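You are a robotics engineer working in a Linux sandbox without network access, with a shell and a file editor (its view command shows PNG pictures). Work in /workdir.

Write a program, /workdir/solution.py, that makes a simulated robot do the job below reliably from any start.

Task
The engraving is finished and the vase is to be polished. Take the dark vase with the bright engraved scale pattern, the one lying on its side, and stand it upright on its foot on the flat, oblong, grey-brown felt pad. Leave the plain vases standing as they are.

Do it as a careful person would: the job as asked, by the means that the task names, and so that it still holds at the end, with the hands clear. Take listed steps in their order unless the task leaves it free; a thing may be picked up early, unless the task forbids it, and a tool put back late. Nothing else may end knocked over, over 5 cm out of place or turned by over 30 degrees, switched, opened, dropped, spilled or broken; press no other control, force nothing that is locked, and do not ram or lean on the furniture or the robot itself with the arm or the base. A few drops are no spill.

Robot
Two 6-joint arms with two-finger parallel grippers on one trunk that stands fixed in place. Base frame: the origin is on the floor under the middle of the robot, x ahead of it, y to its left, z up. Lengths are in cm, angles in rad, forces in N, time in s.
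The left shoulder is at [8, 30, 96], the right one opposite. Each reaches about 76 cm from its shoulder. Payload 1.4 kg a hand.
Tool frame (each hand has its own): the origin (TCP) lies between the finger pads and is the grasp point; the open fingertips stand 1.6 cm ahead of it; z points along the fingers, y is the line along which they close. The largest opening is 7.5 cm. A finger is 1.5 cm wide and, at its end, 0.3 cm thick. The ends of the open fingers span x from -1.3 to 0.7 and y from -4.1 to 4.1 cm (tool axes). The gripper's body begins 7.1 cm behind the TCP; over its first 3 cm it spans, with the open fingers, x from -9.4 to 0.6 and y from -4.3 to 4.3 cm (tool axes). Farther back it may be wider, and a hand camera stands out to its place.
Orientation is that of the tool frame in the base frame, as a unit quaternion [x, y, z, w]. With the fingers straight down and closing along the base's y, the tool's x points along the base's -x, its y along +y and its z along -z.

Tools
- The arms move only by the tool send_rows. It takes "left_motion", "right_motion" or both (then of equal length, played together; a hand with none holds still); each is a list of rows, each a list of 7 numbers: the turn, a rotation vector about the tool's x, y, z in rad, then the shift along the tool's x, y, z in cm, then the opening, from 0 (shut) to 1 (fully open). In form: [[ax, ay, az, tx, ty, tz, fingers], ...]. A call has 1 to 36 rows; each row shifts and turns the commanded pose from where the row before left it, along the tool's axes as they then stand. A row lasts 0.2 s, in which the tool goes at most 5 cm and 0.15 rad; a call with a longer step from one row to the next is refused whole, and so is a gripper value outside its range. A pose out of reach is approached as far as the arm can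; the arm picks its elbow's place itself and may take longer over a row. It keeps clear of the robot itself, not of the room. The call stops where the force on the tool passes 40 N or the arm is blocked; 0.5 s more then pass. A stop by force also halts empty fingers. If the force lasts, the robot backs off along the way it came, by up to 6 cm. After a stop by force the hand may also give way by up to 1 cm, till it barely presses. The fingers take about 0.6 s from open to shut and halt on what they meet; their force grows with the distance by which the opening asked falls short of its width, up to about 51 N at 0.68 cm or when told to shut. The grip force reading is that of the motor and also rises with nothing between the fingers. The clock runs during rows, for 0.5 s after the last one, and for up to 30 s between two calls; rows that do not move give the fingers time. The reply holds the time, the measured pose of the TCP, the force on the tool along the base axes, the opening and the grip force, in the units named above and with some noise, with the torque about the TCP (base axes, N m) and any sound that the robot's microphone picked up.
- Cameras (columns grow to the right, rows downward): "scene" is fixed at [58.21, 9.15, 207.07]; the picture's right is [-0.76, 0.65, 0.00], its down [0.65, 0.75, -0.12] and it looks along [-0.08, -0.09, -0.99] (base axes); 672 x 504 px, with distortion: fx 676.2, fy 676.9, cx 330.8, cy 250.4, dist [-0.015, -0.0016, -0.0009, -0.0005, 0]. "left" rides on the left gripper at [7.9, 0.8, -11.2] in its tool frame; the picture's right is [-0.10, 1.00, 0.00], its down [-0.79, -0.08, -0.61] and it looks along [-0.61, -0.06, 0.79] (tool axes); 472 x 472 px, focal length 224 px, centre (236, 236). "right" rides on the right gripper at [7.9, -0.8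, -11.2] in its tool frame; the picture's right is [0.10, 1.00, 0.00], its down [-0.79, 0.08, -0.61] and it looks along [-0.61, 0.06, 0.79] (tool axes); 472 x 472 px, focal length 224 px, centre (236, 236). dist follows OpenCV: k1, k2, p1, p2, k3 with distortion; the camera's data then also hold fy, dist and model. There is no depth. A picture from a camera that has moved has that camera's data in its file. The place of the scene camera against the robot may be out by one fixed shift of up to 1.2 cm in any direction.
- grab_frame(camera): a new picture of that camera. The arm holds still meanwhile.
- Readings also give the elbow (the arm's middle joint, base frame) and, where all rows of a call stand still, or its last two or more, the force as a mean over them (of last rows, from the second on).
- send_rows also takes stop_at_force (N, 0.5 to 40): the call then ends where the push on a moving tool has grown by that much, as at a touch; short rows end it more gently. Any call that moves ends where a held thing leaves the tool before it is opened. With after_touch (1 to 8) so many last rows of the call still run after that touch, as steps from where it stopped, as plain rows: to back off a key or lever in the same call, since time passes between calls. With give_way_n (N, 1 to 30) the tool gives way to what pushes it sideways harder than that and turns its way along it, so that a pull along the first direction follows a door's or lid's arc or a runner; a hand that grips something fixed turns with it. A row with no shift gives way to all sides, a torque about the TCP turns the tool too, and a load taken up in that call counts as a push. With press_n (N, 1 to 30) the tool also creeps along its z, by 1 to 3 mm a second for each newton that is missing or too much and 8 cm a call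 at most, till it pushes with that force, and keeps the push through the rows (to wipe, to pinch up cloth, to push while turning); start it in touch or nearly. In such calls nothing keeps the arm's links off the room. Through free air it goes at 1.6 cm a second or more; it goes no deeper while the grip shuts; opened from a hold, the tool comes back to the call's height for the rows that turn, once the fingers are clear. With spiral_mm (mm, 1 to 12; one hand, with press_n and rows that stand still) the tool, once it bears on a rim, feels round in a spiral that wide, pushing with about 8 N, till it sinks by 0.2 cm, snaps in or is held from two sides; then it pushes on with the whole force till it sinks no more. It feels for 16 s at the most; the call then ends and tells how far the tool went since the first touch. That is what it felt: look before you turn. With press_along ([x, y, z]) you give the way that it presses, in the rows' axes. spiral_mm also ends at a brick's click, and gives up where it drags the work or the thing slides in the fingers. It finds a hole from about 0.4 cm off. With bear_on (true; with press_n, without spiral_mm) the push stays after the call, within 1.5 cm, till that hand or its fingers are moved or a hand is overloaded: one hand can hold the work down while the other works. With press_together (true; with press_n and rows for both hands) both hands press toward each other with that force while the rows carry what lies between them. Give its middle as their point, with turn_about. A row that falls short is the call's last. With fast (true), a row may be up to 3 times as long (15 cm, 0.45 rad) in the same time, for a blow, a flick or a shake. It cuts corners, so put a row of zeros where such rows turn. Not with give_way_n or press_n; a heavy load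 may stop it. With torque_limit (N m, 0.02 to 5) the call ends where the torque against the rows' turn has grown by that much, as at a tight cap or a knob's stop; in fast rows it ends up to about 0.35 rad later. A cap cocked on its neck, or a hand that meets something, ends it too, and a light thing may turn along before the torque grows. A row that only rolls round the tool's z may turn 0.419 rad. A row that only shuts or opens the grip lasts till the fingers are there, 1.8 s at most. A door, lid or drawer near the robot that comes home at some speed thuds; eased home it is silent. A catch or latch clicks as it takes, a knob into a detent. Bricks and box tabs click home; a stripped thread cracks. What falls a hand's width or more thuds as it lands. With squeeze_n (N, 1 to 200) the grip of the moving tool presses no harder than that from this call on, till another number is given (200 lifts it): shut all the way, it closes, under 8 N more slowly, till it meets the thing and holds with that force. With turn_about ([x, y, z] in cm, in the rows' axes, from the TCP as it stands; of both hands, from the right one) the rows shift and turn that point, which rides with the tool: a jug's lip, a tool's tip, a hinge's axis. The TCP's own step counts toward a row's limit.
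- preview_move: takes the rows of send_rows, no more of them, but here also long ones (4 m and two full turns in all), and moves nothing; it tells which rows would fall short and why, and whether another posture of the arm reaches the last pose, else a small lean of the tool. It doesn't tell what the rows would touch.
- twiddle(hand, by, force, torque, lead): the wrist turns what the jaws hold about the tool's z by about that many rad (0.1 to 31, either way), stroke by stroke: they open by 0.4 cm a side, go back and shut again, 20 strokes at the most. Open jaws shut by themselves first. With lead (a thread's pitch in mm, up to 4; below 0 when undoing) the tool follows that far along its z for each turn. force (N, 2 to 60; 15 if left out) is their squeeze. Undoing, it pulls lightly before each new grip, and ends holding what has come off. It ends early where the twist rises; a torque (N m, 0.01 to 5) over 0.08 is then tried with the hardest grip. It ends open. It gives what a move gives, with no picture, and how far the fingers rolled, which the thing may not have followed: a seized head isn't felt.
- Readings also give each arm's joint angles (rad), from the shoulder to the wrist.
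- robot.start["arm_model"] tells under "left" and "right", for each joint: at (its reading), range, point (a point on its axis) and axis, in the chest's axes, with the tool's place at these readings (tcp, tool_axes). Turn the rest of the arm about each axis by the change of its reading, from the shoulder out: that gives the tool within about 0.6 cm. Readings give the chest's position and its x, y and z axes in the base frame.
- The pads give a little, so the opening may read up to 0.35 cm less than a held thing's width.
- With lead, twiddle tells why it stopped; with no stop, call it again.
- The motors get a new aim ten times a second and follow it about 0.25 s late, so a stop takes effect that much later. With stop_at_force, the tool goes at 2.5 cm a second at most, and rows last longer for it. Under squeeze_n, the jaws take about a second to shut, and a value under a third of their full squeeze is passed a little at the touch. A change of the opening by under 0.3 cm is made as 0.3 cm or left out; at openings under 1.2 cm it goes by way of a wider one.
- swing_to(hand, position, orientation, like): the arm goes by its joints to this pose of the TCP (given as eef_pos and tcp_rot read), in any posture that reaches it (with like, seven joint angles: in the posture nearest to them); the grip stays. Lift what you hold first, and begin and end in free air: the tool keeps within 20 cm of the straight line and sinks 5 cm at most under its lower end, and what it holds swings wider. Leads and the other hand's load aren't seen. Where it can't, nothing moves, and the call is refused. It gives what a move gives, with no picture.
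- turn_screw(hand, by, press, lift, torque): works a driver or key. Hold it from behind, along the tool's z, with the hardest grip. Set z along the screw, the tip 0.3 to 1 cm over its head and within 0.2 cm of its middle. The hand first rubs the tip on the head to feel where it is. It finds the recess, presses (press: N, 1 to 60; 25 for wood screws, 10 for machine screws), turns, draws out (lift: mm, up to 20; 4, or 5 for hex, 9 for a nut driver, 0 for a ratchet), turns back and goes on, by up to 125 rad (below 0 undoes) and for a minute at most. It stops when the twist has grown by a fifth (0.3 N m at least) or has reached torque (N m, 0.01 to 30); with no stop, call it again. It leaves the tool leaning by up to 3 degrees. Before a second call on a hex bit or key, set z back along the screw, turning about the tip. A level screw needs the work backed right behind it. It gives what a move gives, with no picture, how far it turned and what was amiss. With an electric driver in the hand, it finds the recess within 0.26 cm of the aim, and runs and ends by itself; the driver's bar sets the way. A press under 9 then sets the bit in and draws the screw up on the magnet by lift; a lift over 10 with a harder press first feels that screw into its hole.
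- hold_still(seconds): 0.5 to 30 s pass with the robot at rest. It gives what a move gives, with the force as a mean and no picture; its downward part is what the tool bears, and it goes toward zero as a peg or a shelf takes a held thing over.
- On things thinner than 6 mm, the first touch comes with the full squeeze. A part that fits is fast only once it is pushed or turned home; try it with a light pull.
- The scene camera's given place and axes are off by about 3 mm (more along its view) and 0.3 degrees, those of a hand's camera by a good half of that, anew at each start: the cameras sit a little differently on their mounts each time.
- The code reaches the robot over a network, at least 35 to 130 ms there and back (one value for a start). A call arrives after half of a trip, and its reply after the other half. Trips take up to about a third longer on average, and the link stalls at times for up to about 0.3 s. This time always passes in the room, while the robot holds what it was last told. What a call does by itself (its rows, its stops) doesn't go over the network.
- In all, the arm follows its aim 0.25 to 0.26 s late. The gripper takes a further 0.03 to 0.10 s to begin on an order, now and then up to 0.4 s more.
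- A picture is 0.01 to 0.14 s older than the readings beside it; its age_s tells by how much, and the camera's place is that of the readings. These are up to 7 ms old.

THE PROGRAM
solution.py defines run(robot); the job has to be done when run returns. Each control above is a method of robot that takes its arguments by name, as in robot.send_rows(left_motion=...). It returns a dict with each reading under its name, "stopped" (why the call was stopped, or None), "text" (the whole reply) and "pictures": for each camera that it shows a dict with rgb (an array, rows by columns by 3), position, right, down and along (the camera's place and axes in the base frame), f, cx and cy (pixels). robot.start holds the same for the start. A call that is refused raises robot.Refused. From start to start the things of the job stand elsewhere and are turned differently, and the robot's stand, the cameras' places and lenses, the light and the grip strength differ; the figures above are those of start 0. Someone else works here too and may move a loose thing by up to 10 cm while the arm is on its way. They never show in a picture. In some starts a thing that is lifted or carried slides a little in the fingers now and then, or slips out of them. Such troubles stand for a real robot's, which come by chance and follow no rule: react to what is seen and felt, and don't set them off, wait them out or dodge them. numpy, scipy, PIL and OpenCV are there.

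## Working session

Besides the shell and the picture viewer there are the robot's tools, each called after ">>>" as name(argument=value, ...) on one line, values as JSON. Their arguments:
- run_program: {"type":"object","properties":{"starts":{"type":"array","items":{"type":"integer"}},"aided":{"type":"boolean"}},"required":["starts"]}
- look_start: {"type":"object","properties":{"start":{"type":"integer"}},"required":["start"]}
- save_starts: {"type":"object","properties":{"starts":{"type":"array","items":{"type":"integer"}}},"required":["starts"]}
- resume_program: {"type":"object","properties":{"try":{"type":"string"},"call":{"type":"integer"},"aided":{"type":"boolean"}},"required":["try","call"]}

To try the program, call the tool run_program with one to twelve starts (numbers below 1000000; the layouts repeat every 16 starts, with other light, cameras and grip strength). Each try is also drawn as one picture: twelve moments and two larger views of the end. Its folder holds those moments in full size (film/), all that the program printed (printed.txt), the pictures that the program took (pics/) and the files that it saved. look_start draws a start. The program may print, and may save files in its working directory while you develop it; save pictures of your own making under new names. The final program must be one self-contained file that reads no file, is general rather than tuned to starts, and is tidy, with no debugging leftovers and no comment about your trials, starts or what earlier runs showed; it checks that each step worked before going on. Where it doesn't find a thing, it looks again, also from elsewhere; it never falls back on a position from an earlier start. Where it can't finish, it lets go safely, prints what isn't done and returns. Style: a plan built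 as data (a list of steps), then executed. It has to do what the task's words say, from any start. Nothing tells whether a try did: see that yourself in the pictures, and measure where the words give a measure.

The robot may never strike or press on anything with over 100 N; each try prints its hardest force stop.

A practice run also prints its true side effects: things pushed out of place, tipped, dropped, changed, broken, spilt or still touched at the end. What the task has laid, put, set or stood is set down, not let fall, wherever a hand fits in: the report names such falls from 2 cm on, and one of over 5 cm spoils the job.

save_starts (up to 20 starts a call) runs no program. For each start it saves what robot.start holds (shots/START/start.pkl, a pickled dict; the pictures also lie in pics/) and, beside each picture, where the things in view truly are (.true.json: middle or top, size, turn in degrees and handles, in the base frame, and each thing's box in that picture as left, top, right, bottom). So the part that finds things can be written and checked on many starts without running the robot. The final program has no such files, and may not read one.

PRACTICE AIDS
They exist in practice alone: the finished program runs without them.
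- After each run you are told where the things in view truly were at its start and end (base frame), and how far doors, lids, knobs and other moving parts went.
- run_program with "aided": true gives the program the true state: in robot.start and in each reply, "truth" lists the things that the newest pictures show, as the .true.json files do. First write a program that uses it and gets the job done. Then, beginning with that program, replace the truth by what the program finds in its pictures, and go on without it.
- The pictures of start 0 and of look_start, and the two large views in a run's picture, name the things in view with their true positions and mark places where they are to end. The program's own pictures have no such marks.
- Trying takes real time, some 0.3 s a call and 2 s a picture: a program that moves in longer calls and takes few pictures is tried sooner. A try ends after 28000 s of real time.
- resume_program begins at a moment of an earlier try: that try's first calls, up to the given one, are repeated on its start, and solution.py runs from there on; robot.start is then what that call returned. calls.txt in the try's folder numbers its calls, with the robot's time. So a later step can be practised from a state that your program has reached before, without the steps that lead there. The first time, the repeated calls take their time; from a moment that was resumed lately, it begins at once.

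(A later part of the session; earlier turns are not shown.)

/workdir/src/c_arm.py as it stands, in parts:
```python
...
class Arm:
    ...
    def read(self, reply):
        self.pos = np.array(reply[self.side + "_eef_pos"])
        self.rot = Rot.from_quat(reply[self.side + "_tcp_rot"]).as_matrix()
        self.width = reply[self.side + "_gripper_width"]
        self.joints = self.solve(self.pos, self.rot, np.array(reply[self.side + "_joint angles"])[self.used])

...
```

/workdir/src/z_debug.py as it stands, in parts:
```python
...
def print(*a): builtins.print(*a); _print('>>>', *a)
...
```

View /workdir/start0/pics/000_scene.png

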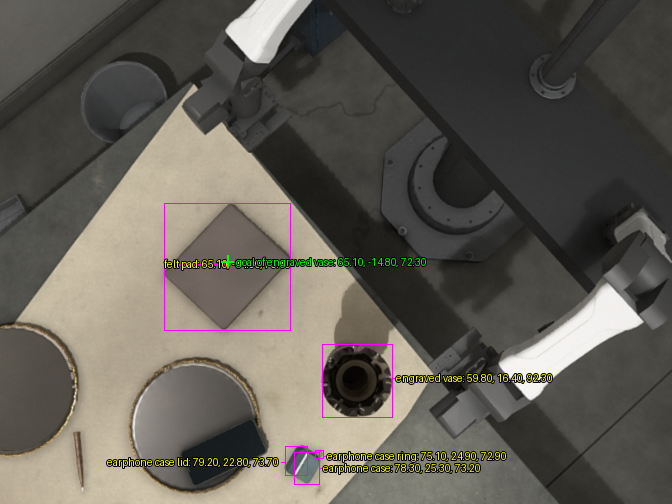

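```bash
cd /workdir; ls shots/0 shots/0/pics; cat shots/0/pics/000_scene.true.json; cat dev/summ.py; cat dev/off.py; cat dev/pv.py; cat runs/014_start8/debug.txt | head -150
```

```text
shots/0:
pics
start.pkl

shots/0/pics:
000_left.json
000_left.png
000_left.true.json
000_right.json
000_right.png
000_right.true.json
000_scene.json
000_scene.png
000_scene.true.json
{"time_s": 0.0, "things": [{"name": "engraved vase", "centre": [59.8, 16.4, 92.3], "size": [9.8, 9.6, 40.4], "yaw": -58.0, "tilt": 0, "foot_top_z": [72.1, 112.5], "box": [322, 344, 392, 417]}, {"name": "felt pad", "centre": [65.1, -14.8, 73.1], "corners": [[75.5, -21.9, 73.1], [73.7, -5.6, 73.1], [54.6, -7.8, 73.1], [56.4, -24.1, 73.1]], "top_z": 74.0, "box": [164, 203, 290, 330]}, {"name": "earphone case ring", "centre": [75.1, 24.9, 72.9], "moves": "turns", "axis": [-0.31, 0.95, 0.0], "pivot": [75.6, 25.1, 72.9], "now": -0.0, "shut_open": [0.0, 75.0], "box": [315, 450, 323, 458]}, {"name": "earphone case", "centre": [78.3, 25.3, 73.2], "size": [5.2, 3.5, 2.2], "yaw": -162.0, "tilt": 0, "foot_top_z": [72.1, 74.3], "box": [294, 452, 319, 484]}, {"name": "earphone case lid", "centre": [79.2, 22.8, 73.7], "handles": [[79.3, 22.1, 73.9]], "moves": "turns", "axis": [-0.95, -0.31, 0.0], "pivot": [78.8, 23.6, 73.8], "now": 28.0, "shut_open": [0.0, 100.0], "box": [285, 446, 307, 475]}]}"""summ.py pattern: one line a run"""
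import sys,glob,re,numpy as np
for d in sorted(glob.glob(f'/workdir/runs/{sys.argv[1]}/debug.txt'),key=lambda p:(p.split('/')[-2][:3],int(p.split('start')[-1].split('/')[0]))):
    t=open(d).read(); L=t.split('\n'); ev=[]; step=None; pv=pp=None; hs=[]; zs=[]; tl=[]
    for l in L:
        if l.startswith('=='): step=l[3:]
        m=re.search(r'pic (\d+) \w+ TRUE (\[.*?\]) tilt (\d+) z (\S+) pad (\[.*?\]|None)',l)
        if m:
            v=np.array(eval(m[2])); p=eval(m[5]); p=None if p is None else np.array(p)
            if pv is not None and step in('survey','face','reach','grip') and pstep in('survey','face','reach','grip') and np.linalg.norm(v-pv)>.6: ev.append(f'vase moved {(v-pv).round(1)} @{step}{m[1]}')
            if pp is not None and p is not None and np.linalg.norm(p-pp)>.6: ev.append(f'pad moved {(p-pp).round(1)} @{step}{m[1]}')
            if step=='carry': zs.append(float(m[4])); tl.append(int(m[3]))
            pv,pstep=v,step; pp=p if p is not None else pp
        m=re.search(r'held h (\S+)',l)
        if m:
            h=float(m[1])
            if hs and step!='grip' and abs(h-hs[-1])>.7: ev.append(f'slid {hs[-1]:.1f}>{h:.1f} @{step}')
            hs.append(h)
        if '!!' in l or (l.startswith('>>>') and 'stands upright' not in l): ev.append(l.strip()[:150])
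    fs=[float(x) for x in re.findall(r"fit \('(\S+)'",t)]; ps=[float(x) for x in re.findall(r"pad (\d\.\d\d) ",t)]; ms=[float(x) for x in re.findall(r"mouth (\d\.\d\d) ",t)]
    print(d.split('/')[-2],'OK' if 'stands upright' in t else 'FAIL','grips',t.count('== grip'),'off %.1f'%np.linalg.norm((pv-pp)[:2]) if pv is not None and pp is not None else '',
          'z %.1f-%.1f tilt %d'%(min(zs)-72.1,max(zs)-72.1,max(tl)) if zs else '','min fit %.2f pad %.2f mouth %.2f'%(min(fs or [0]),min(ps or [0]),min(ms or [0])),'none',t.count('fit None'),L[-2],'; '.join(ev))
import sys,pickle,time,glob; sys.path.insert(0,'/workdir/src')
from clean import *
np.set_printoptions(precision=2,suppress=True,linewidth=190)
class Fake:
    def __init__(s,start): s.start=start
    def grab_frame(s,camera): return dict(pictures={camera:s.pic})
def entries(run):
    start,L=pickle.load(open(f'/workdir/runs/{run}/log.pkl','rb'))
    r=Fake(start); arms={h:Arm(r,h) for h in('left','right')}
    for i,(cam,S,pic,truth,step) in enumerate(L):
        T={t['name']:t for t in truth or []}
        for a in arms.values(): a.read(S)
        if cam=='scene': yield i,cam,View(pic),arms,T,step
        else:
            r.pic=pic; yield i,cam,arms[cam].look(),arms,T,step
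def runs(pat): return sorted(p.split('/')[-2] for p in glob.glob(f'/workdir/runs/{pat}/log.pkl'))
"""pv.py run idx idx ... [; run idx ...] -> pics/a.png"""
import sys,pickle; sys.path.insert(0,'/workdir/src')
import numpy as np, cv2
ims=[]; L=None; S=472
for a in sys.argv[1:]:
    if a.startswith('S='): S=int(a[2:]); continue
    if not a.isdigit(): L=pickle.load(open(f'/workdir/runs/{a}/log.pkl','rb'))[1]; name=a; continue
    e=L[int(a)]; im=np.asarray(e[2]['rgb'])
    if e[0]!='scene': im=im[::-1,::-1]
    im=(255*(im/255.)**.7).astype(np.uint8)
    k=S/max(im.shape[:2]); im=cv2.resize(im,None,fx=k,fy=k,interpolation=cv2.INTER_AREA)
    t=np.zeros((S,S,3),np.uint8); t[:im.shape[0],:im.shape[1]]=im[:S,:S]
    cv2.putText(t,f'{name[4:]} {a} {e[0]} {e[4]}',(4,14),0,.45,(255,255,0),1); ims.append(t)
c=1416//S
while len(ims)%c and len(ims)>c: ims.append(0*ims[0])
cv2.imwrite('/workdir/pics/a.png',np.vstack([np.hstack(ims[k:k+c]) for k in range(0,len(ims),c)])[:,:,::-1])
== survey
    t1.3 l to [ 28.2   18.52 120.  ] r 25.0 err [ 0.35 -0.21 -0.04] rot [ 0.6 -1.1  0.2] strain [  9   9 -23  33  18   9] load 0.0 borne -1.4 w 7.49 elb 1.40/1.40
    t2.6 r to [ 28.21 -18.51 120.  ] r 25.0 err [ 0.11 -0.06  0.59] rot [ 0.8 -1.1  0.9] strain [ -3   0  17   3 -16 -17] load 0.0 borne -0.6 w 7.49 elb 1.36/1.36
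      pic 0 left TRUE [63.8, 10.3, 92.3] tilt 0 z 72.1 pad [70.1, -14.8, 73.1]
      pic 1 right TRUE [63.8, 10.3, 92.3] tilt 0 z 72.1 pad [70.1, -14.8, 73.1]
      fit ('1.68', array([61.47, 13.7 , 67.34]), array([ 0.09, -0.03,  1.  ])) [1.68 0.8 ]
      fit ('1.59', array([65.53, 14.35, 77.08]), array([0.02, 0.02, 1.  ])) [1.59 1.15 0.48]
      pic 2 scene TRUE [63.8, 10.3, 92.3] tilt 0 z 72.1 pad [70.1, -14.8, 73.1]
      pad 0.67 [ 69.96 -14.66  74.  ]
      mouth 0.90 [63.87 10.1  72.1 ] near [61.47 13.7  72.1 ]
      spot [63.87 10.1  72.1 ]
== face
    t6.7 l to [ 31.    30.01 120.  ] r 25.0 err [ 0.29 -0.35 -0.14] rot [-0.2 -0.2 -0.1] strain [-25  -1 -10  14 -22 -17] load 0.0 borne -0.6 w 7.49 elb 1.39/1.39
    t7.7 r to [ 44.39  -3.4  113.64] r 46.7 err [ 0.09 -0.01 -0.81] rot [-0.2  1.3 -0.1] strain [  3 -12  -4  -6   5   4] load 0.0 borne 0.5 w 7.49 elb 1.49/1.49
== reach
      pic 3 right TRUE [63.8, 10.3, 92.3] tilt 0 z 72.1 pad [70.1, -14.8, 73.1]
      fit ('1.68', array([65.12, 13.87, 77.12]), array([-0.04, -0.04,  1.  ])) [1.68 0.72 0.71]
    t13.5 r to [ 51.27   3.41 114.31] r 56.3 err [ 0.01 -0.04 -0.18] rot [0.3 0.2 0.1] strain [  2  12 -12  10  -1   1] load 0.0 borne -0.3 w 7.49 elb 0.91/0.91
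      pic 4 right TRUE [63.8, 10.3, 92.3] tilt 0 z 72.1 pad [70.1, -14.8, 73.1]
      fit ('1.65', array([65.49, 14.18, 76.45]), array([-0.07, -0.07,  1.  ])) [1.65 1.65 0.63]
    t17.4 r to [ 54.48   5.59 108.88] r 60.1 err [ 0.1  -0.05  0.09] rot [ 0.  -0.2  0.1] strain [-1 12  5 -7 -2  2] load 0.0 borne 0.1 w 7.49 elb 1.30/1.30
      pic 5 right TRUE [63.8, 10.3, 92.3] tilt 0 z 72.1 pad [70.1, -14.8, 73.1]
      fit ('1.49', array([64.57, 12.43, 76.  ]), array([-0.03, -0.02,  1.  ])) [1.49 1.48 0.53]
    t20.3 r to [ 57.32   7.25 106.36] r 63.4 err [ 0.07 -0.24  0.05] rot [ 0.2 -0.3 -0. ] strain [ 1 17 -3  1  4 -2] load 0.0 borne -0.1 w 7.49 elb 1.37/1.37
      pic 6 right TRUE [63.8, 10.3, 92.3] tilt 0 z 72.1 pad [70.1, -14.8, 73.1]
      fit ('1.48', array([64.72, 12.48, 76.05]), array([-0.05, -0.04,  1.  ])) [1.48 1.48 0.51]
    t22.9 r to [ 59.54   8.75 105.15] r 66.1 err [-0.07 -0.02 -0.3 ] rot [ 0.1  0.4 -0.1] strain [  2  17 -13 -12   1   5] load 0.0 borne 0.5 w 7.49 elb 1.34/1.35
      pic 7 right TRUE [63.8, 10.3, 92.3] tilt 0 z 72.1 pad [70.1, -14.8, 73.1]
      fit ('1.65', array([64.83, 13.08, 76.13]), array([-0.08, -0.07,  0.99])) [1.65 1.63 0.48]
    t26.4 r to [ 62.67  11.21 104.58] r 70.1 err [-0.08  0.07  0.05] rot [-0.2 -0.2  0.1] strain [  3  18 -17  -5   0   3] load 0.0 borne 0.3 w 7.49 elb 1.19/1.19
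      pic 8 right TRUE [63.8, 10.3, 92.3] tilt 0 z 72.1 pad [70.1, -14.8, 73.1]
      fit ('1.54', array([64.39, 12.01, 75.66]), array([-0.08, -0.05,  1.  ])) [1.54 0.86 0.54]
    t28.9 r to [ 62.2   10.63 104.14] r 69.3 err [ 0.19  0.01 -0.8 ] rot [0.3 0.8 0.2] strain [ -2 -20   6 -16   0  -8] load 0.0 borne 0.7 w 7.49 elb 1.25/1.25
    t30.1 r to [ 62.2   10.63 104.14] r 69.3 err [0.01 0.01 0.37] rot [-0.4 -0.7 -0.2] strain [  3 -18   7  -6   5  -4] load 0.0 borne 0.3 w 7.49 elb 1.26/1.26
    t31.2 r to [ 62.2   10.63 104.14] r 69.3 err [-0.06  0.04  0.05] rot [ 0.1 -0.2 -0.1] strain [ 1 -1 -3 16  1  6] load 0.0 borne -0.5 w 7.49 elb 1.26/1.26
      pic 9 right TRUE [63.8, 10.3, 92.3] tilt 0 z 72.1 pad [70.1, -14.8, 73.1]
      fit ('1.51', array([64.26, 11.71, 75.75]), array([-0.07, -0.04,  1.  ])) [1.51 1.49 0.57]
== grip
    fingers 0.00 4.99 [ 62.23  10.54 104.18]
      pic 10 right TRUE [63.7, 10.4, 92.3] tilt 0 z 72.1 pad [70.1, -14.8, 73.1]
      fit ('1.46', array([65.19, 12.17, 76.15]), array([-0.1 , -0.05,  0.99])) [1.46 0.97 0.48]
      held h 28.23 neck [-0.03  0.18  0.3 ] axis [ 1.01 -6.01]
      pic 11 scene TRUE [63.7, 10.4, 92.3] tilt 0 z 72.1 pad [70.1, -14.8, 73.1]
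      pad 0.67 [ 69.96 -14.66  74.  ]
      mouth 0.90 [63.77 10.26 72.1 ] near [62.37 10.86 72.1 ]
      spot [63.77 10.26 72.1 ]
== lift
    t38.6 r to [ 62.23  10.54 104.18] r 69.3 err [0.01 0.01 0.6 ] rot [ 0.1 -0.7 -0.3] strain [ 2  4  1 13 -5  7] load 7.7 borne 7.2 w 4.99 elb 1.26/1.26
    t41.6 r to [ 62.15  10.3  108.57] r 69.1 err [-0.12 -0.14  2.66] rot [-0.2 -3.   0.2] strain [-1 11  9 27  1  3] load 8.7 borne 7.6 w 4.55 elb 1.17/1.17
      pic 12 right TRUE [63.4, 10.4, 92.8] tilt 3 z 72.2 pad [70.1, -14.8, 73.1]
      fit ('1.50', array([62.66, 10.73, 76.73]), array([0.  , 0.01, 1.  ])) [1.5  1.48 0.69]
      held h 34.50 neck [0.09 0.28 1.05] axis [0.31 4.77]
>>> Could not lift the vase: it has slipped and needs a new grip.
== set_down
    t46.3 r to [ 58.     7.84 110.42] r 64.3 err [-0.04 -0.01  0.49] rot [-0.  -0.7  0.1] strain [ 3 -8 12 12  5 -5] load 8.7 borne 8.2 w 4.52 elb 1.59/1.59
    t47.9 r to [ 58.     7.84 109.92] r 64.3 err [-0.11 -0.07  0.82] rot [-0.  -1.2  0.1] strain [ 3 20 12  4  6 -6] load 8.7 borne 8.3 w 4.52 elb 1.60/1.60
    t49.5 r to [ 58.     7.84 109.77] r 64.3 err [-0.1  -0.05  0.86] rot [ 0.1 -1.3 -0. ] strain [ 2 27 13 25  3 -6] load 8.7 borne 7.4 w 4.52 elb 1.60/1.60
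    t52.2 r to [ 57.98   7.83 110.68] r 64.3 err [ 0.06 -0.05 -0.4 ] rot [0.2 0.1 0.2] strain [ -2 -17 -15  20  -8  -7] load 0.0 borne -0.4 w 4.52 elb 1.58/1.58
== let_go
    fingers 0.67 5.02 [ 58.07   7.73 110.22]
    fingers 1.00 7.49 [ 58.05   7.77 110.2 ]
== withdraw
    t59.7 r to [ 51.71   3.13 109.72] r 56.4 err [ 0.06 -0.06 -0.26] rot [ 0.2  0.4 -0.3] strain [ -2 -15   7   7   1   1] load 0.0 borne -0.2 w 7.49 elb 1.92/1.92
    t65.3 r to [ 42.04  -3.96 114.  ] r 44.5 err [-0.15 -0.18  0.13] rot [ 0.1 -0.2  0.3] strain [ -1   3 -16  12  -2   0] load 0.0 borne -0.2 w 7.49 elb 1.57/1.57
== survey
    t66.3 l to [ 28.2   18.52 120.  ] r 25.0 err [ 0.05  0.13 -0.08] rot [-0.1  0.1  0.2] strain [ 6  0 -3  0  3  8] load 0.0 borne 0.1 w 7.49 elb 1.38/1.38
    t67.4 r to [ 28.21 -18.51 120.  ] r 25.0 err [-0.14 -0.12  0.47] rot [ 0.4 -1.3  0.2] strain [-3 13  2  8 -9 -6] load 0.0 borne -0.6 w 7.49 elb 1.38/1.38
      pic 13 left TRUE [61.6, 9.3, 92.3] tilt 0 z 72.1 pad [70.1, -14.8, 73.1]
      pic 14 right TRUE [61.6, 9.3, 92.3] tilt 0 z 72.1 pad [70.1, -14.8, 73.1]
      fit ('1.84', array([59.1 , 12.71, 67.75]), array([ 0.1 , -0.03,  0.99])) [1.84 0.89]
      fit ('1.57', array([63.83, 13.22, 78.16]), array([-0.01,  0.  ,  1.  ])) [1.57 0.93 0.45]
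      pic 15 scene TRUE [61.6, 9.3, 92.3] tilt 0 z 72.1 pad [70.1, -14.8, 73.1]
      pad 0.67 [ 69.96 -14.66  74.  ]
      mouth 0.95 [61.9   9.11 72.1 ] near [59.1  12.71 72.1 ]
      spot [61.9   9.11 72.1 ]
== face
    t70.8 l to [ 31.    30.01 120.  ] r 25.0 err [ 0.25 -0.14 -0.13] rot [-0.5  0.2 -0.3] strain [-17  -8   0   3 -22 -16] load 0.0 borne -0.2 w 7.49 elb 1.38/1.38
    t71.8 r to [ 42.48  -4.47 113.64] r 44.5 err [ 0.21  0.08 -0.52] rot [ 0.2  0.7 -0.6] strain [ -1 -12  -1   1  -4  10] load 0.0 borne 0.1 w 7.49 elb 1.57/1.57
== reach
      pic 16 right TRUE [61.6, 9.3, 92.3] tilt 0 z 72.1 pad [70.1, -14.8, 73.1]
      fit ('1.75', array([62.93, 12.86, 77.24]), array([-0.04, -0.04,  1.  ])) [1.75 0.77 0.74]
    t76.5 r to [ 49.     2.21 114.41] r 53.7 err [-0.12  0.15 -0.18] rot [-0.2  0.4  0.4] strain [ 1  9 -7  5 -2  3] load 0.0 borne -0.2 w 7.49 elb 1.09/1.09
      pic 17 right TRUE [61.6, 9.3, 92.3] tilt 0 z 72.1 pad [70.1, -14.8, 73.1]
      fit ('1.77', array([63.32, 13.2 , 76.48]), array([-0.07, -0.07,  1.  ])) [1.77 1.74 0.61]
    t80.4 r to [ 52.28   4.52 108.9 ] r 57.7 err [ 0.1  -0.16  0.08] rot [ 0.3  0.1 -0.2] strain [ -1  12  12 -15   1   0] load 0.0 borne 0.3 w 7.49 elb 1.44/1.44
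      pic 18 right TRUE [61.6, 9.3, 92.3] tilt 0 z 72.1 pad [70.1, -14.8, 73.1]
      fit ('1.54', array([62.48, 11.55, 75.99]), array([-0.04, -0.02,  1.  ])) [1.54 1.54 0.54]
    t83.4 r to [ 55.16   6.24 106.34] r 61.1 err [-0.    0.04 -0.01] rot [-0.1 -0.  -0.1] strain [ -3  11  12 -14  -3  -2] load 0.0 borne 0.2 w 7.49 elb 1.50/1.50
      pic 19 right TRUE [61.6, 9.3, 92.3] tilt 0 z 72.1 pad [70.1, -14.8, 73.1]
      fit ('1.59', array([62.05, 11.07, 76.03]), array([-0.03, -0.02,  1.  ])) [1.59 1.58 0.49]
    t85.9 r to [ 57.56   7.86 105.17] r 64.0 err [ 0.01 -0.15 -0.09] rot [ 0.   0.2 -0.3] strain [ -2  14  -8 -14   2   9] load 0.0 borne 0.5 w 7.49 elb 1.48/1.48
      pic 20 right TRUE [61.6, 9.3, 92.3] tilt 0 z 72.1 pad [70.1, -14.8, 73.1]
      fit ('1.58', array([61.99, 10.55, 75.83]), array([-0.05, -0.03,  1.  ])) [1.58 1.56 0.5 ]
    t89.0 r to [ 60.53   9.81 104.38] r 67.5 err [ 0.08 -0.12 -0.04] rot [ 0.2 -0.2 -0.1] strain [ -1  13 -13  -5   2   2] load 0.0 borne 0.2 w 7.49 elb 1.39/1.39
      pic 21 right TRUE [61.6, 9.3, 92.3] tilt 0 z 72.1 pad [70.1, -14.8, 73.1]
      fit ('1.49', array([62.23, 10.54, 75.61]), array([-0.07, -0.04,  1.  ])) [1.49 1.44 0.51]
    t91.3 r to [ 60.13   9.4  104.11] r 66.9 err [ 0.11  0.22 -0.76] rot [-0.4  0.7  0. ] strain [  1 -27  12 -15   2  -3] load 0.0 borne 0.6 w 7.49 elb 1.42/1.42
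    t92.5 r to [ 60.13   9.4  104.11] r 66.9 err [-0.06 -0.05  0.63] rot [ 0.  -0.7 -0. ] strain [  0 -18  10  -9   3  -4] load 0.0 borne 0.3 w 7.49 elb 1.43/1.43
    t93.6 r to [ 60.13   9.4  104.11] r 66.9 err [-0.11 -0.08  0.26] rot [ 0.  -0.2 -0. ] strain [-2 14 -9 12 -3  0] load 0.0 borne -0.4 w 7.49 elb 1.43/1.44
      pic 22 right TRUE [61.6, 9.3, 92.3] tilt 0 z 72.1 pad [70.1, -14.8, 73.1]
      fit ('1.47', array([62.19, 10.64, 75.68]), array([-0.07, -0.04,  1.  ])) [1.47 1.47 0.53]
== grip
    fingers 0.00 4.94 [ 60.04   9.33 104.18]
      pic 23 right TRUE [61.6, 9.4, 92.3] tilt 0 z 72.1 pad [70.1, -14.8, 73.1]
      fit ('1.37', array([62.14, 10.59, 75.67]), array([-0.07, -0.04,  1.  ])) [1.37 0.85 0.33]
      held h 28.61 neck [-0.01  0.2   0.12] axis [ 0.64 -4.63]
      pic 24 scene TRUE [61.6, 9.4, 92.3] tilt 0 z 72.1 pad [70.1, -14.8, 73.1]
      pad 0.67 [ 69.96 -14.66  74.  ]
      mouth 0.88 [61.82  9.36 72.1 ] near [60.02  9.56 72.1 ]
      spot [61.82  9.36 72.1 ]
== lift
    t100.3 r to [ 60.04   9.33 104.18] r 66.8 err [ 0.11 -0.06  0.52] rot [ 0.1 -0.7 -0.3] strain [ 0 14 -3 14 -5  1] load 7.7 borne 7.1 w 4.94 elb 1.43/1.43
    t102.7 r to [ 60.06   9.02 108.58] r 66.7 err [ 0.17  0.03 -0.66] rot [-0.1  0.2  0. ] strain [ -1 -22 -12  25  -1   4] load 8.7 borne 8.2 w 4.94 elb 1.36/1.36
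    t104.1 r to [ 60.06   9.02 108.58] r 66.7 err [-0.08  0.12 -0.14] rot [-0.3  0.3 -0. ] strain [  2 -23 -10  18   9   4] load 8.7 borne 8.4 w 4.94 elb 1.36/1.36
      pic 25 right TRUE [61.6, 9.2, 95.7] tilt 0 z 75.4 pad [70.1, -14.8, 73.1]
      fit ('1.37', array([63.14, 11.13, 80.35]), array([-0.1 , -0.05,  0.99])) [1.37 0.82 0.47]
      held h 28.33 neck [-0.05  0.19  0.49] axis [ 0.71 -5.59]
== carry
      dest [ 69.96 -14.66  74.  ] offset [-1.35  0.02] foot [61.82  9.36 72.1 ]
    t107.6 r to [ 61.8    4.59 108.26] r 65.6 err [ 0.25 -0.18  0.5 ] rot [ 0.6 -0.9 -0.1] strain [ -1 -24  14   9   1   5] load 8.7 borne 8.4 w 4.94 elb 1.41/1.41
      pic 26 right TRUE [63.6, 4.7, 96.1] tilt 0 z 75.8 pad [70.1, -14.8, 73.1]
      fit ('1.48', array([64.67,  5.97, 80.39]), array([-0.09, -0.05,  0.99])) [1.48 1.42 0.52]
      held h 28.54 neck [-0.02  0.19  0.2 ] axis [ 0.25 -4.51]
      pic 27 scene TRUE [63.6, 4.7, 96.1] tilt 0 z 75.8 pad [70.1, -14.8, 73.1]
      pad 0.57 [ 70.03 -15.05  74.  ]
      mouth 0.85 [63.71  4.67 76.77] near [63.71  4.47 76.77]
      spot [63.71  4.67 76.77]
      dest [ 70.03 -15.05  74.  ] offset [-1.45  0.02] foot [63.71  4.67 76.77]
    t111.5 r to [ 63.14   0.69 108.49] r 64.9 err [ 0.09 -0.04  0.08] rot [ 0.1 -0.4 -0. ] strain [ -2 -26  14  -2  -4  -2] load 8.7 borne 8.8 w 4.94 elb 1.48/1.48
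      pic 28 right TRUE [65.0, 0.8, 95.9] tilt 1 z 75.6 pad [70.1, -14.8, 73.1]
      fit ('1.46', array([66.95,  2.76, 80.55]), array([-0.12, -0.06,  0.99])) [1.46 0.65 0.31]
      held h 28.34 neck [-0.04  0.22  0.4 ] axis [-0.35 -6.08]
      pic 29 scene TRUE [65.0, 0.8, 95.9] tilt 1 z 75.6 pad [70.1, -14.8, 73.1]
      pad 0.44 [ 70.43 -15.01  74.  ]
      mouth 0.76 [64.75  0.71 76.82] near [65.95  1.51 76.82]
      spot [64.75  0.71 76.82]
      dest [ 70.43 -15.01  74.  ] offset [-0.01  0.02] foot [64.75  0.71 76.82]
    t115.2 r to [ 65.41  -2.54 108.28] r 65.4 err [-0.26 -0.22  1.32] rot [ 0.  -1.6 -0.1] strain [ -1  21 -12  25   1  -2] load 8.7 borne 7.8 w 4.94 elb 1.43/1.43
    t116.5 r to [ 65.41  -2.54 108.28] r 65.4 err [-0.04  0.11 -0.33] rot [-0.3  0.2  0. ] strain [  2  18 -16  28   7   4] load 8.7 borne 7.8 w 4.94 elb 1.43/1.43
      pic 30 right TRUE [66.8, -2.6, 95.5] tilt 1 z 75.1 pad [70.1, -14.8, 73.1]
      fit ('1.61', array([67.5 , -1.94, 79.43]), array([-0.07, -0.01,  1.  ])) [1.61 0.75 0.57]
      held h 28.61 neck [-0.01  0.2   0.16] axis [ 0.18 -4.38]
      pic 31 scene TRUE [66.8, -2.6, 95.5] tilt 1 z 75.1 pad [70.1, -14.8, 73.1]
      pad 0.31 [ 70.43 -15.01  74.  ]
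      mouth 0.79 [67.34 -2.06 75.89] near [65.14 -3.86 75.89]
      spot [67.34 -2.06 75.89]
      dest [ 70.43 -15.01  74.  ] offset [-2.76  0.01] foot [67.34 -2.06 75.89]
    t120.1 r to [ 65.57  -7.21 108.57] r 63.8 err [ 0.4  -0.1  -0.34] rot [0.4 0.5 0.1] strain [  0 -21  18  -4   3   2] load 8.7 borne 8.7 w 4.94 elb 1.53/1.53
      pic 32 right TRUE [67.6, -7.1, 95.6] tilt 0 z 75.3 pad [70.1, -14.8, 73.1]
      fit ('1.56', array([68.7 , -6.48, 79.78]), array([-0.09, -0.02,  1.  ])) [1.56 0.64 0.49]
```

```bash
cd /workdir; for f in runs/01[2-4]_*/debug.txt; do python - "$f" <<'E'
import sys,re
L=open(sys.argv[1]).read().split('\n')
prev=None
for i,l in enumerate(L):
    m=re.search(r'held h (\S+)',l)
    if m:
        h=float(m[1])
        if prev is not None and h-prev[0]>0.7:
            print('#####',sys.argv[1]); print(prev[1]); print('\n'.join(x[:170] for x in L[i-4:i+1]))
        prev=(h,l)
E
done
```

```text
##### runs/013_start16/debug.txt
      held h 28.11 neck [-0.03 -0.07  0.32] axis [-0.86 -5.6 ]
    t36.1 l to [ 59.11  15.95 108.07] r 54.9 err [-0.04 -0.07  2.2 ] rot [ 0.1 -3.6 -0.1] strain [ 2 30 16 89 -5 -6] load 8.7 borne 5.1 w 4.55 elb 1.99/1.99
    t37.9 l to [ 59.11  15.95 108.07] r 54.9 err [0.02 0.1  2.07] rot [-0.1 -3.6 -0. ] strain [ -2  46  21 132  -7  -7] load 8.7 borne 3.3 w 4.55 elb 1.99/1.99
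      pic 11 left TRUE [60.3, 16.1, 92.5] tilt 3 z 71.9 pad [65.1, -14.8, 73.1]
      fit ('1.31', array([58.23, 15.04, 75.64]), array([0.06, 0.02, 1.  ])) [1.31 1.3  0.58]
      held h 34.51 neck [ 0.14 -0.03  1.11] axis [0.41 7.22]
##### runs/013_start38/debug.txt
      held h 28.47 neck [-0.01  0.28 -0.27] axis [0.19 1.29]
    t37.1 r to [ 62.13   6.23 105.66] r 66.8 err [-0.11 -0.03  1.58] rot [-0.1 -2.1 -0.1] strain [-4 29  9 69 -5  7] load 8.7 borne 5.9 w 4.59 elb 1.42/1.42
    t38.8 r to [ 62.13   6.23 105.66] r 66.8 err [-0.1  -0.01  1.52] rot [-0.1 -1.9 -0.2] strain [-5 45 11 84 -4 10] load 8.7 borne 5.2 w 4.59 elb 1.42/1.42
      pic 11 right TRUE [59.6, 5.0, 92.7] tilt 7 z 71.8 pad [65.1, -14.8, 73.1]
      fit ('1.31', array([59.94,  7.83, 74.11]), array([ 0.06, -0.05,  1.  ])) [1.31 1.28 0.65]
      held h 33.18 neck [-0.02  0.14 -0.19] axis [-2.41  4.2 ]
##### runs/013_start38/debug.txt
      held h 33.69 neck [-0.06  0.28 -0.35] axis [-0.87  9.3 ]
    t48.6 r to [ 62.01   6.23 110.89] r 66.7 err [-0.05 -0.05  0.87] rot [ 0.2 -1.5 -0.2] strain [-2 17  9  9 -2  0] load 8.7 borne 8.1 w 4.62 elb 1.40/1.40
    t50.0 r to [ 62.01   6.23 110.89] r 66.7 err [0.02 0.01 0.31] rot [-0.1 -0.7  0. ] strain [-2 16 11 21 -2  3] load 8.7 borne 7.7 w 4.62 elb 1.40/1.40
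      pic 13 right TRUE [61.5, 6.2, 95.6] tilt 3 z 75.0 pad [65.1, -14.8, 73.1]
      fit ('1.39', array([59.98,  6.88, 76.64]), array([0.08, 0.  , 1.  ])) [1.39 1.33 0.67]
      held h 34.62 neck [0.21 0.29 0.87] axis [-0.41 13.47]
##### runs/013_start7/debug.txt
      held h 28.39 neck [-0.   -0.4  -0.07] axis [-0.13  1.79]
    t34.1 l to [ 69.86   8.4  104.99] r 67.4 err [-0.08 -0.15  2.5 ] rot [ 0.1 -3.3  0. ] strain [ 1 38 19 52  5 -4] load 8.7 borne 6.3 w 4.58 elb 1.39/1.39
    t36.3 l to [ 69.86   8.4  104.99] r 67.4 err [0.05 0.03 2.48] rot [-0.  -3.8 -0.1] strain [-2 54 28 95  7 -4] load 8.7 borne 4.6 w 4.58 elb 1.39/1.39
      pic 11 left TRUE [68.9, 8.3, 92.5] tilt 3 z 71.9 pad [65.1, -14.8, 73.1]
      fit ('1.52', array([67.13,  9.37, 72.74]), array([ 0.11, -0.05,  0.99])) [1.52 1.49 0.44]
      held h 34.84 neck [ 0.22 -0.43  1.07] axis [ 0.23 11.81]
##### runs/014_start12/debug.txt
      held h 28.60 neck [-0.    0.05 -0.28] axis [-0.26  0.59]
    t32.4 l to [ 57.7   19.95 100.99] r 52.7 err [0.05 0.04 0.32] rot [ 0.  -0.6 -0.1] strain [-1  9 -4  0 -2 -5] load 7.7 borne 7.7 w 5.00 elb 2.22/2.23
    t35.3 l to [ 57.48  19.99 105.4 ] r 52.4 err [ 0.02 -0.13  2.2 ] rot [ 0.2 -3.5  0. ] strain [ 1  8  3 42 -1 -4] load 8.7 borne 7.1 w 4.55 elb 2.16/2.16
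      pic 11 left TRUE [55.6, 20.4, 92.9] tilt 5 z 72.4 pad [65.1, -9.8, 73.1]
      fit ('1.18', array([58.83, 20.71, 73.81]), array([-0.05, -0.01,  1.  ])) [1.18 0.5  0.46]
      held h 33.82 neck [-0.02  0.28 -0.49] axis [-0.66  2.05]
##### runs/014_start16/debug.txt
      held h 28.50 neck [-0.   -0.04 -0.06] axis [-0.01  1.75]
    t33.3 r to [ 60.39  16.38 101.05] r 71.5 err [ 0.05 -0.02  0.46] rot [ 0.1 -0.8 -0. ] strain [ 0 15 -6  1  0 -3] load 7.7 borne 7.6 w 4.92 elb 1.15/1.15
    t36.2 r to [ 60.31  16.24 105.45] r 71.3 err [ 0.12  0.01 -0.55] rot [-0.1  0.2  0.4] strain [ -1 -18 -11  19   0  -7] load 8.7 borne 8.3 w 5.48 elb 1.09/1.08
      pic 11 right TRUE [60.0, 16.3, 93.0] tilt 3 z 72.4 pad [65.1, -14.8, 73.1]
      fit ('1.56', array([59.18, 15.65, 73.79]), array([0.05, 0.03, 1.  ])) [1.56 1.52 0.8 ]
      held h 31.14 neck [0.05 0.01 0.6 ] axis [1.61 4.75]
##### runs/014_start16/debug.txt
      held h 31.14 neck [0.05 0.01 0.6 ] axis [1.61 4.75]
      held h 31.14 neck [0.05 0.01 0.6 ] axis [1.61 4.75]
    t39.9 r to [ 59.55  14.63 108.09] r 69.7 err [-0.02  0.17  0.8 ] rot [-0.1 -1.2 -0.4] strain [ -6 -18  16  10   0   9] load 8.7 borne 8.3 w 4.59 elb 1.19/1.19
      pic 12 right TRUE [58.5, 15.8, 92.7] tilt 5 z 72.0 pad [65.1, -14.8, 73.1]
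      fit ('1.44', array([56.55, 16.26, 73.74]), array([ 0.12, -0.01,  0.99])) [1.44 1.44 0.63]
      held h 35.27 neck [0.29 0.09 1.61] axis [-1.73 10.37]
##### runs/014_start8/debug.txt
      held h 28.23 neck [-0.03  0.18  0.3 ] axis [ 1.01 -6.01]
    t38.6 r to [ 62.23  10.54 104.18] r 69.3 err [0.01 0.01 0.6 ] rot [ 0.1 -0.7 -0.3] strain [ 2  4  1 13 -5  7] load 7.7 borne 7.2 w 4.99 elb 1.26/1.26
    t41.6 r to [ 62.15  10.3  108.57] r 69.1 err [-0.12 -0.14  2.66] rot [-0.2 -3.   0.2] strain [-1 11  9 27  1  3] load 8.7 borne 7.6 w 4.55 elb 1.17/1.17
      pic 12 right TRUE [63.4, 10.4, 92.8] tilt 3 z 72.2 pad [70.1, -14.8, 73.1]
      fit ('1.50', array([62.66, 10.73, 76.73]), array([0.  , 0.01, 1.  ])) [1.5  1.48 0.69]
      held h 34.50 neck [0.09 0.28 1.05] axis [0.31 4.77]
```

```bash
cd /workdir; python dev/summ.py '01[2-4]_*' | cut -c1-230; awk 'length>120{print FILENAME": "FNR": "length}' src/[a-d]_*.py; cat runs/014_start8/printed.txt; ls runs/014_start8
```

```text
012_start0 FAIL grips 1 off 31.8  min fit 1.16 pad 0.62 mouth 0.31 none 3 cpu 5.9 t 49.7 >>> could not lift it: the vase is lost from sight; >>> Not done: the engraved vase does not stand on the felt pad.
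012_start1 OK grips 2 off 1.3 z 3.7-4.1 tilt 1 min fit 1.12 pad 0.19 mouth 0.76 none 1 cpu 13.7 t 124.4 
012_start2 OK grips 1 off 0.4 z 3.9-4.2 tilt 1 min fit 1.29 pad 0.23 mouth 0.74 none 2 cpu 8.7 t 67.0 
012_start3 OK grips 1 off 0.8 z 3.7-4.3 tilt 4 min fit 1.27 pad 0.30 mouth 0.54 none 1 cpu 8.2 t 68.7 
012_start4 OK grips 1 off 0.2 z 3.7-4.1 tilt 1 min fit 1.14 pad 0.28 mouth 0.68 none 1 cpu 8.2 t 63.3 
012_start5 OK grips 1 off 0.9 z 3.9-4.4 tilt 2 min fit 1.32 pad 0.42 mouth 0.77 none 0 cpu 6.9 t 62.9 
012_start7 FAIL grips 1 off 23.7  min fit 1.30 pad 0.62 mouth 0.86 none 2 cpu 4.7 t 45.2 >>> could not lift it: the vase is lost from sight; >>> Not done: the engraved vase does not stand on the felt pad.
012_start9 OK grips 1 off 1.7 z 2.9-3.8 tilt 1 min fit 1.24 pad 0.42 mouth 0.29 none 2 cpu 9.9 t 81.1 
013_start0 OK grips 1 off 1.0 z 3.5-4.4 tilt 5 min fit 1.22 pad 0.33 mouth 0.72 none 0 cpu 26.3 t 87.8 
013_start7 OK grips 2 off 0.5 z 3.3-4.0 tilt 1 min fit 1.26 pad 0.25 mouth 0.74 none 0 cpu 30.7 t 147.0 slid 28.4>34.8 @lift; >>> could not lift it: the neck is not well between the fingers
013_start11 OK grips 1 off 0.6 z 3.5-4.3 tilt 1 min fit 1.23 pad 0.22 mouth 0.60 none 0 cpu 28.3 t 90.2 
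013_start16 OK grips 1 off 0.5 z 3.1-4.3 tilt 2 min fit 1.27 pad 0.50 mouth 0.41 none 0 cpu 28.3 t 102.4 slid 28.1>34.5 @lift
013_start36 OK grips 1 off 0.6 z 3.5-4.0 tilt 2 min fit 1.15 pad 0.47 mouth 0.46 none 0 cpu 24.1 t 85.7 
013_start38 OK grips 1 off 0.3 z 3.4-4.3 tilt 1 min fit 1.28 pad 0.40 mouth 0.48 none 0 cpu 27.3 t 99.2 slid 28.5>33.2 @lift; slid 33.7>34.6 @lift
014_start7 OK grips 1 off 0.5 z 3.2-4.0 tilt 8 min fit 1.21 pad 0.30 mouth 0.74 none 0 cpu 27.6 t 97.0 
014_start8 OK grips 2 off 0.5 z 3.0-3.7 tilt 1 min fit 1.37 pad 0.11 mouth 0.68 none 0 cpu 40.1 t 152.9 slid 28.2>34.5 @lift; >>> Could not lift the vase: it has slipped and needs a new grip.
014_start10 OK grips 1 off 0.6 z 2.4-4.3 tilt 3 min fit 1.19 pad 0.20 mouth 0.59 none 0 cpu 30.5 t 100.8 
014_start12 OK grips 2 off 0.9 z 3.7-4.6 tilt 4 min fit 1.15 pad 0.27 mouth 0.67 none 0 cpu 37.6 t 143.4 slid 28.6>33.8 @lift; >>> Could not lift the vase: it has slipped and needs a new grip.
014_start16 OK grips 2 off 1.8 z 3.8-4.3 tilt 1 min fit 1.28 pad 0.49 mouth 0.00 none 0 cpu 48.0 t 155.5 slid 28.5>31.1 @lift; slid 31.1>35.3 @lift; >>> Could not lift the vase: it has slipped and needs a new grip.
014_start38 OK grips 1 off 0.9 z 3.9-4.2 tilt 1 min fit 1.38 pad 0.41 mouth 0.51 none 0 cpu 26.1 t 85.3 
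src/b_vision.py: 195: 123
src/b_vision.py: 234: 122
src/b_vision.py: 259: 121
src/c_arm.py: 4: 122
Could not lift the vase: it has slipped and needs a new grip.
The engraved vase stands upright on the felt pad.
calls.txt
debug.txt
film
film.png
log.pkl
pics
printed.txt
solution.py
```

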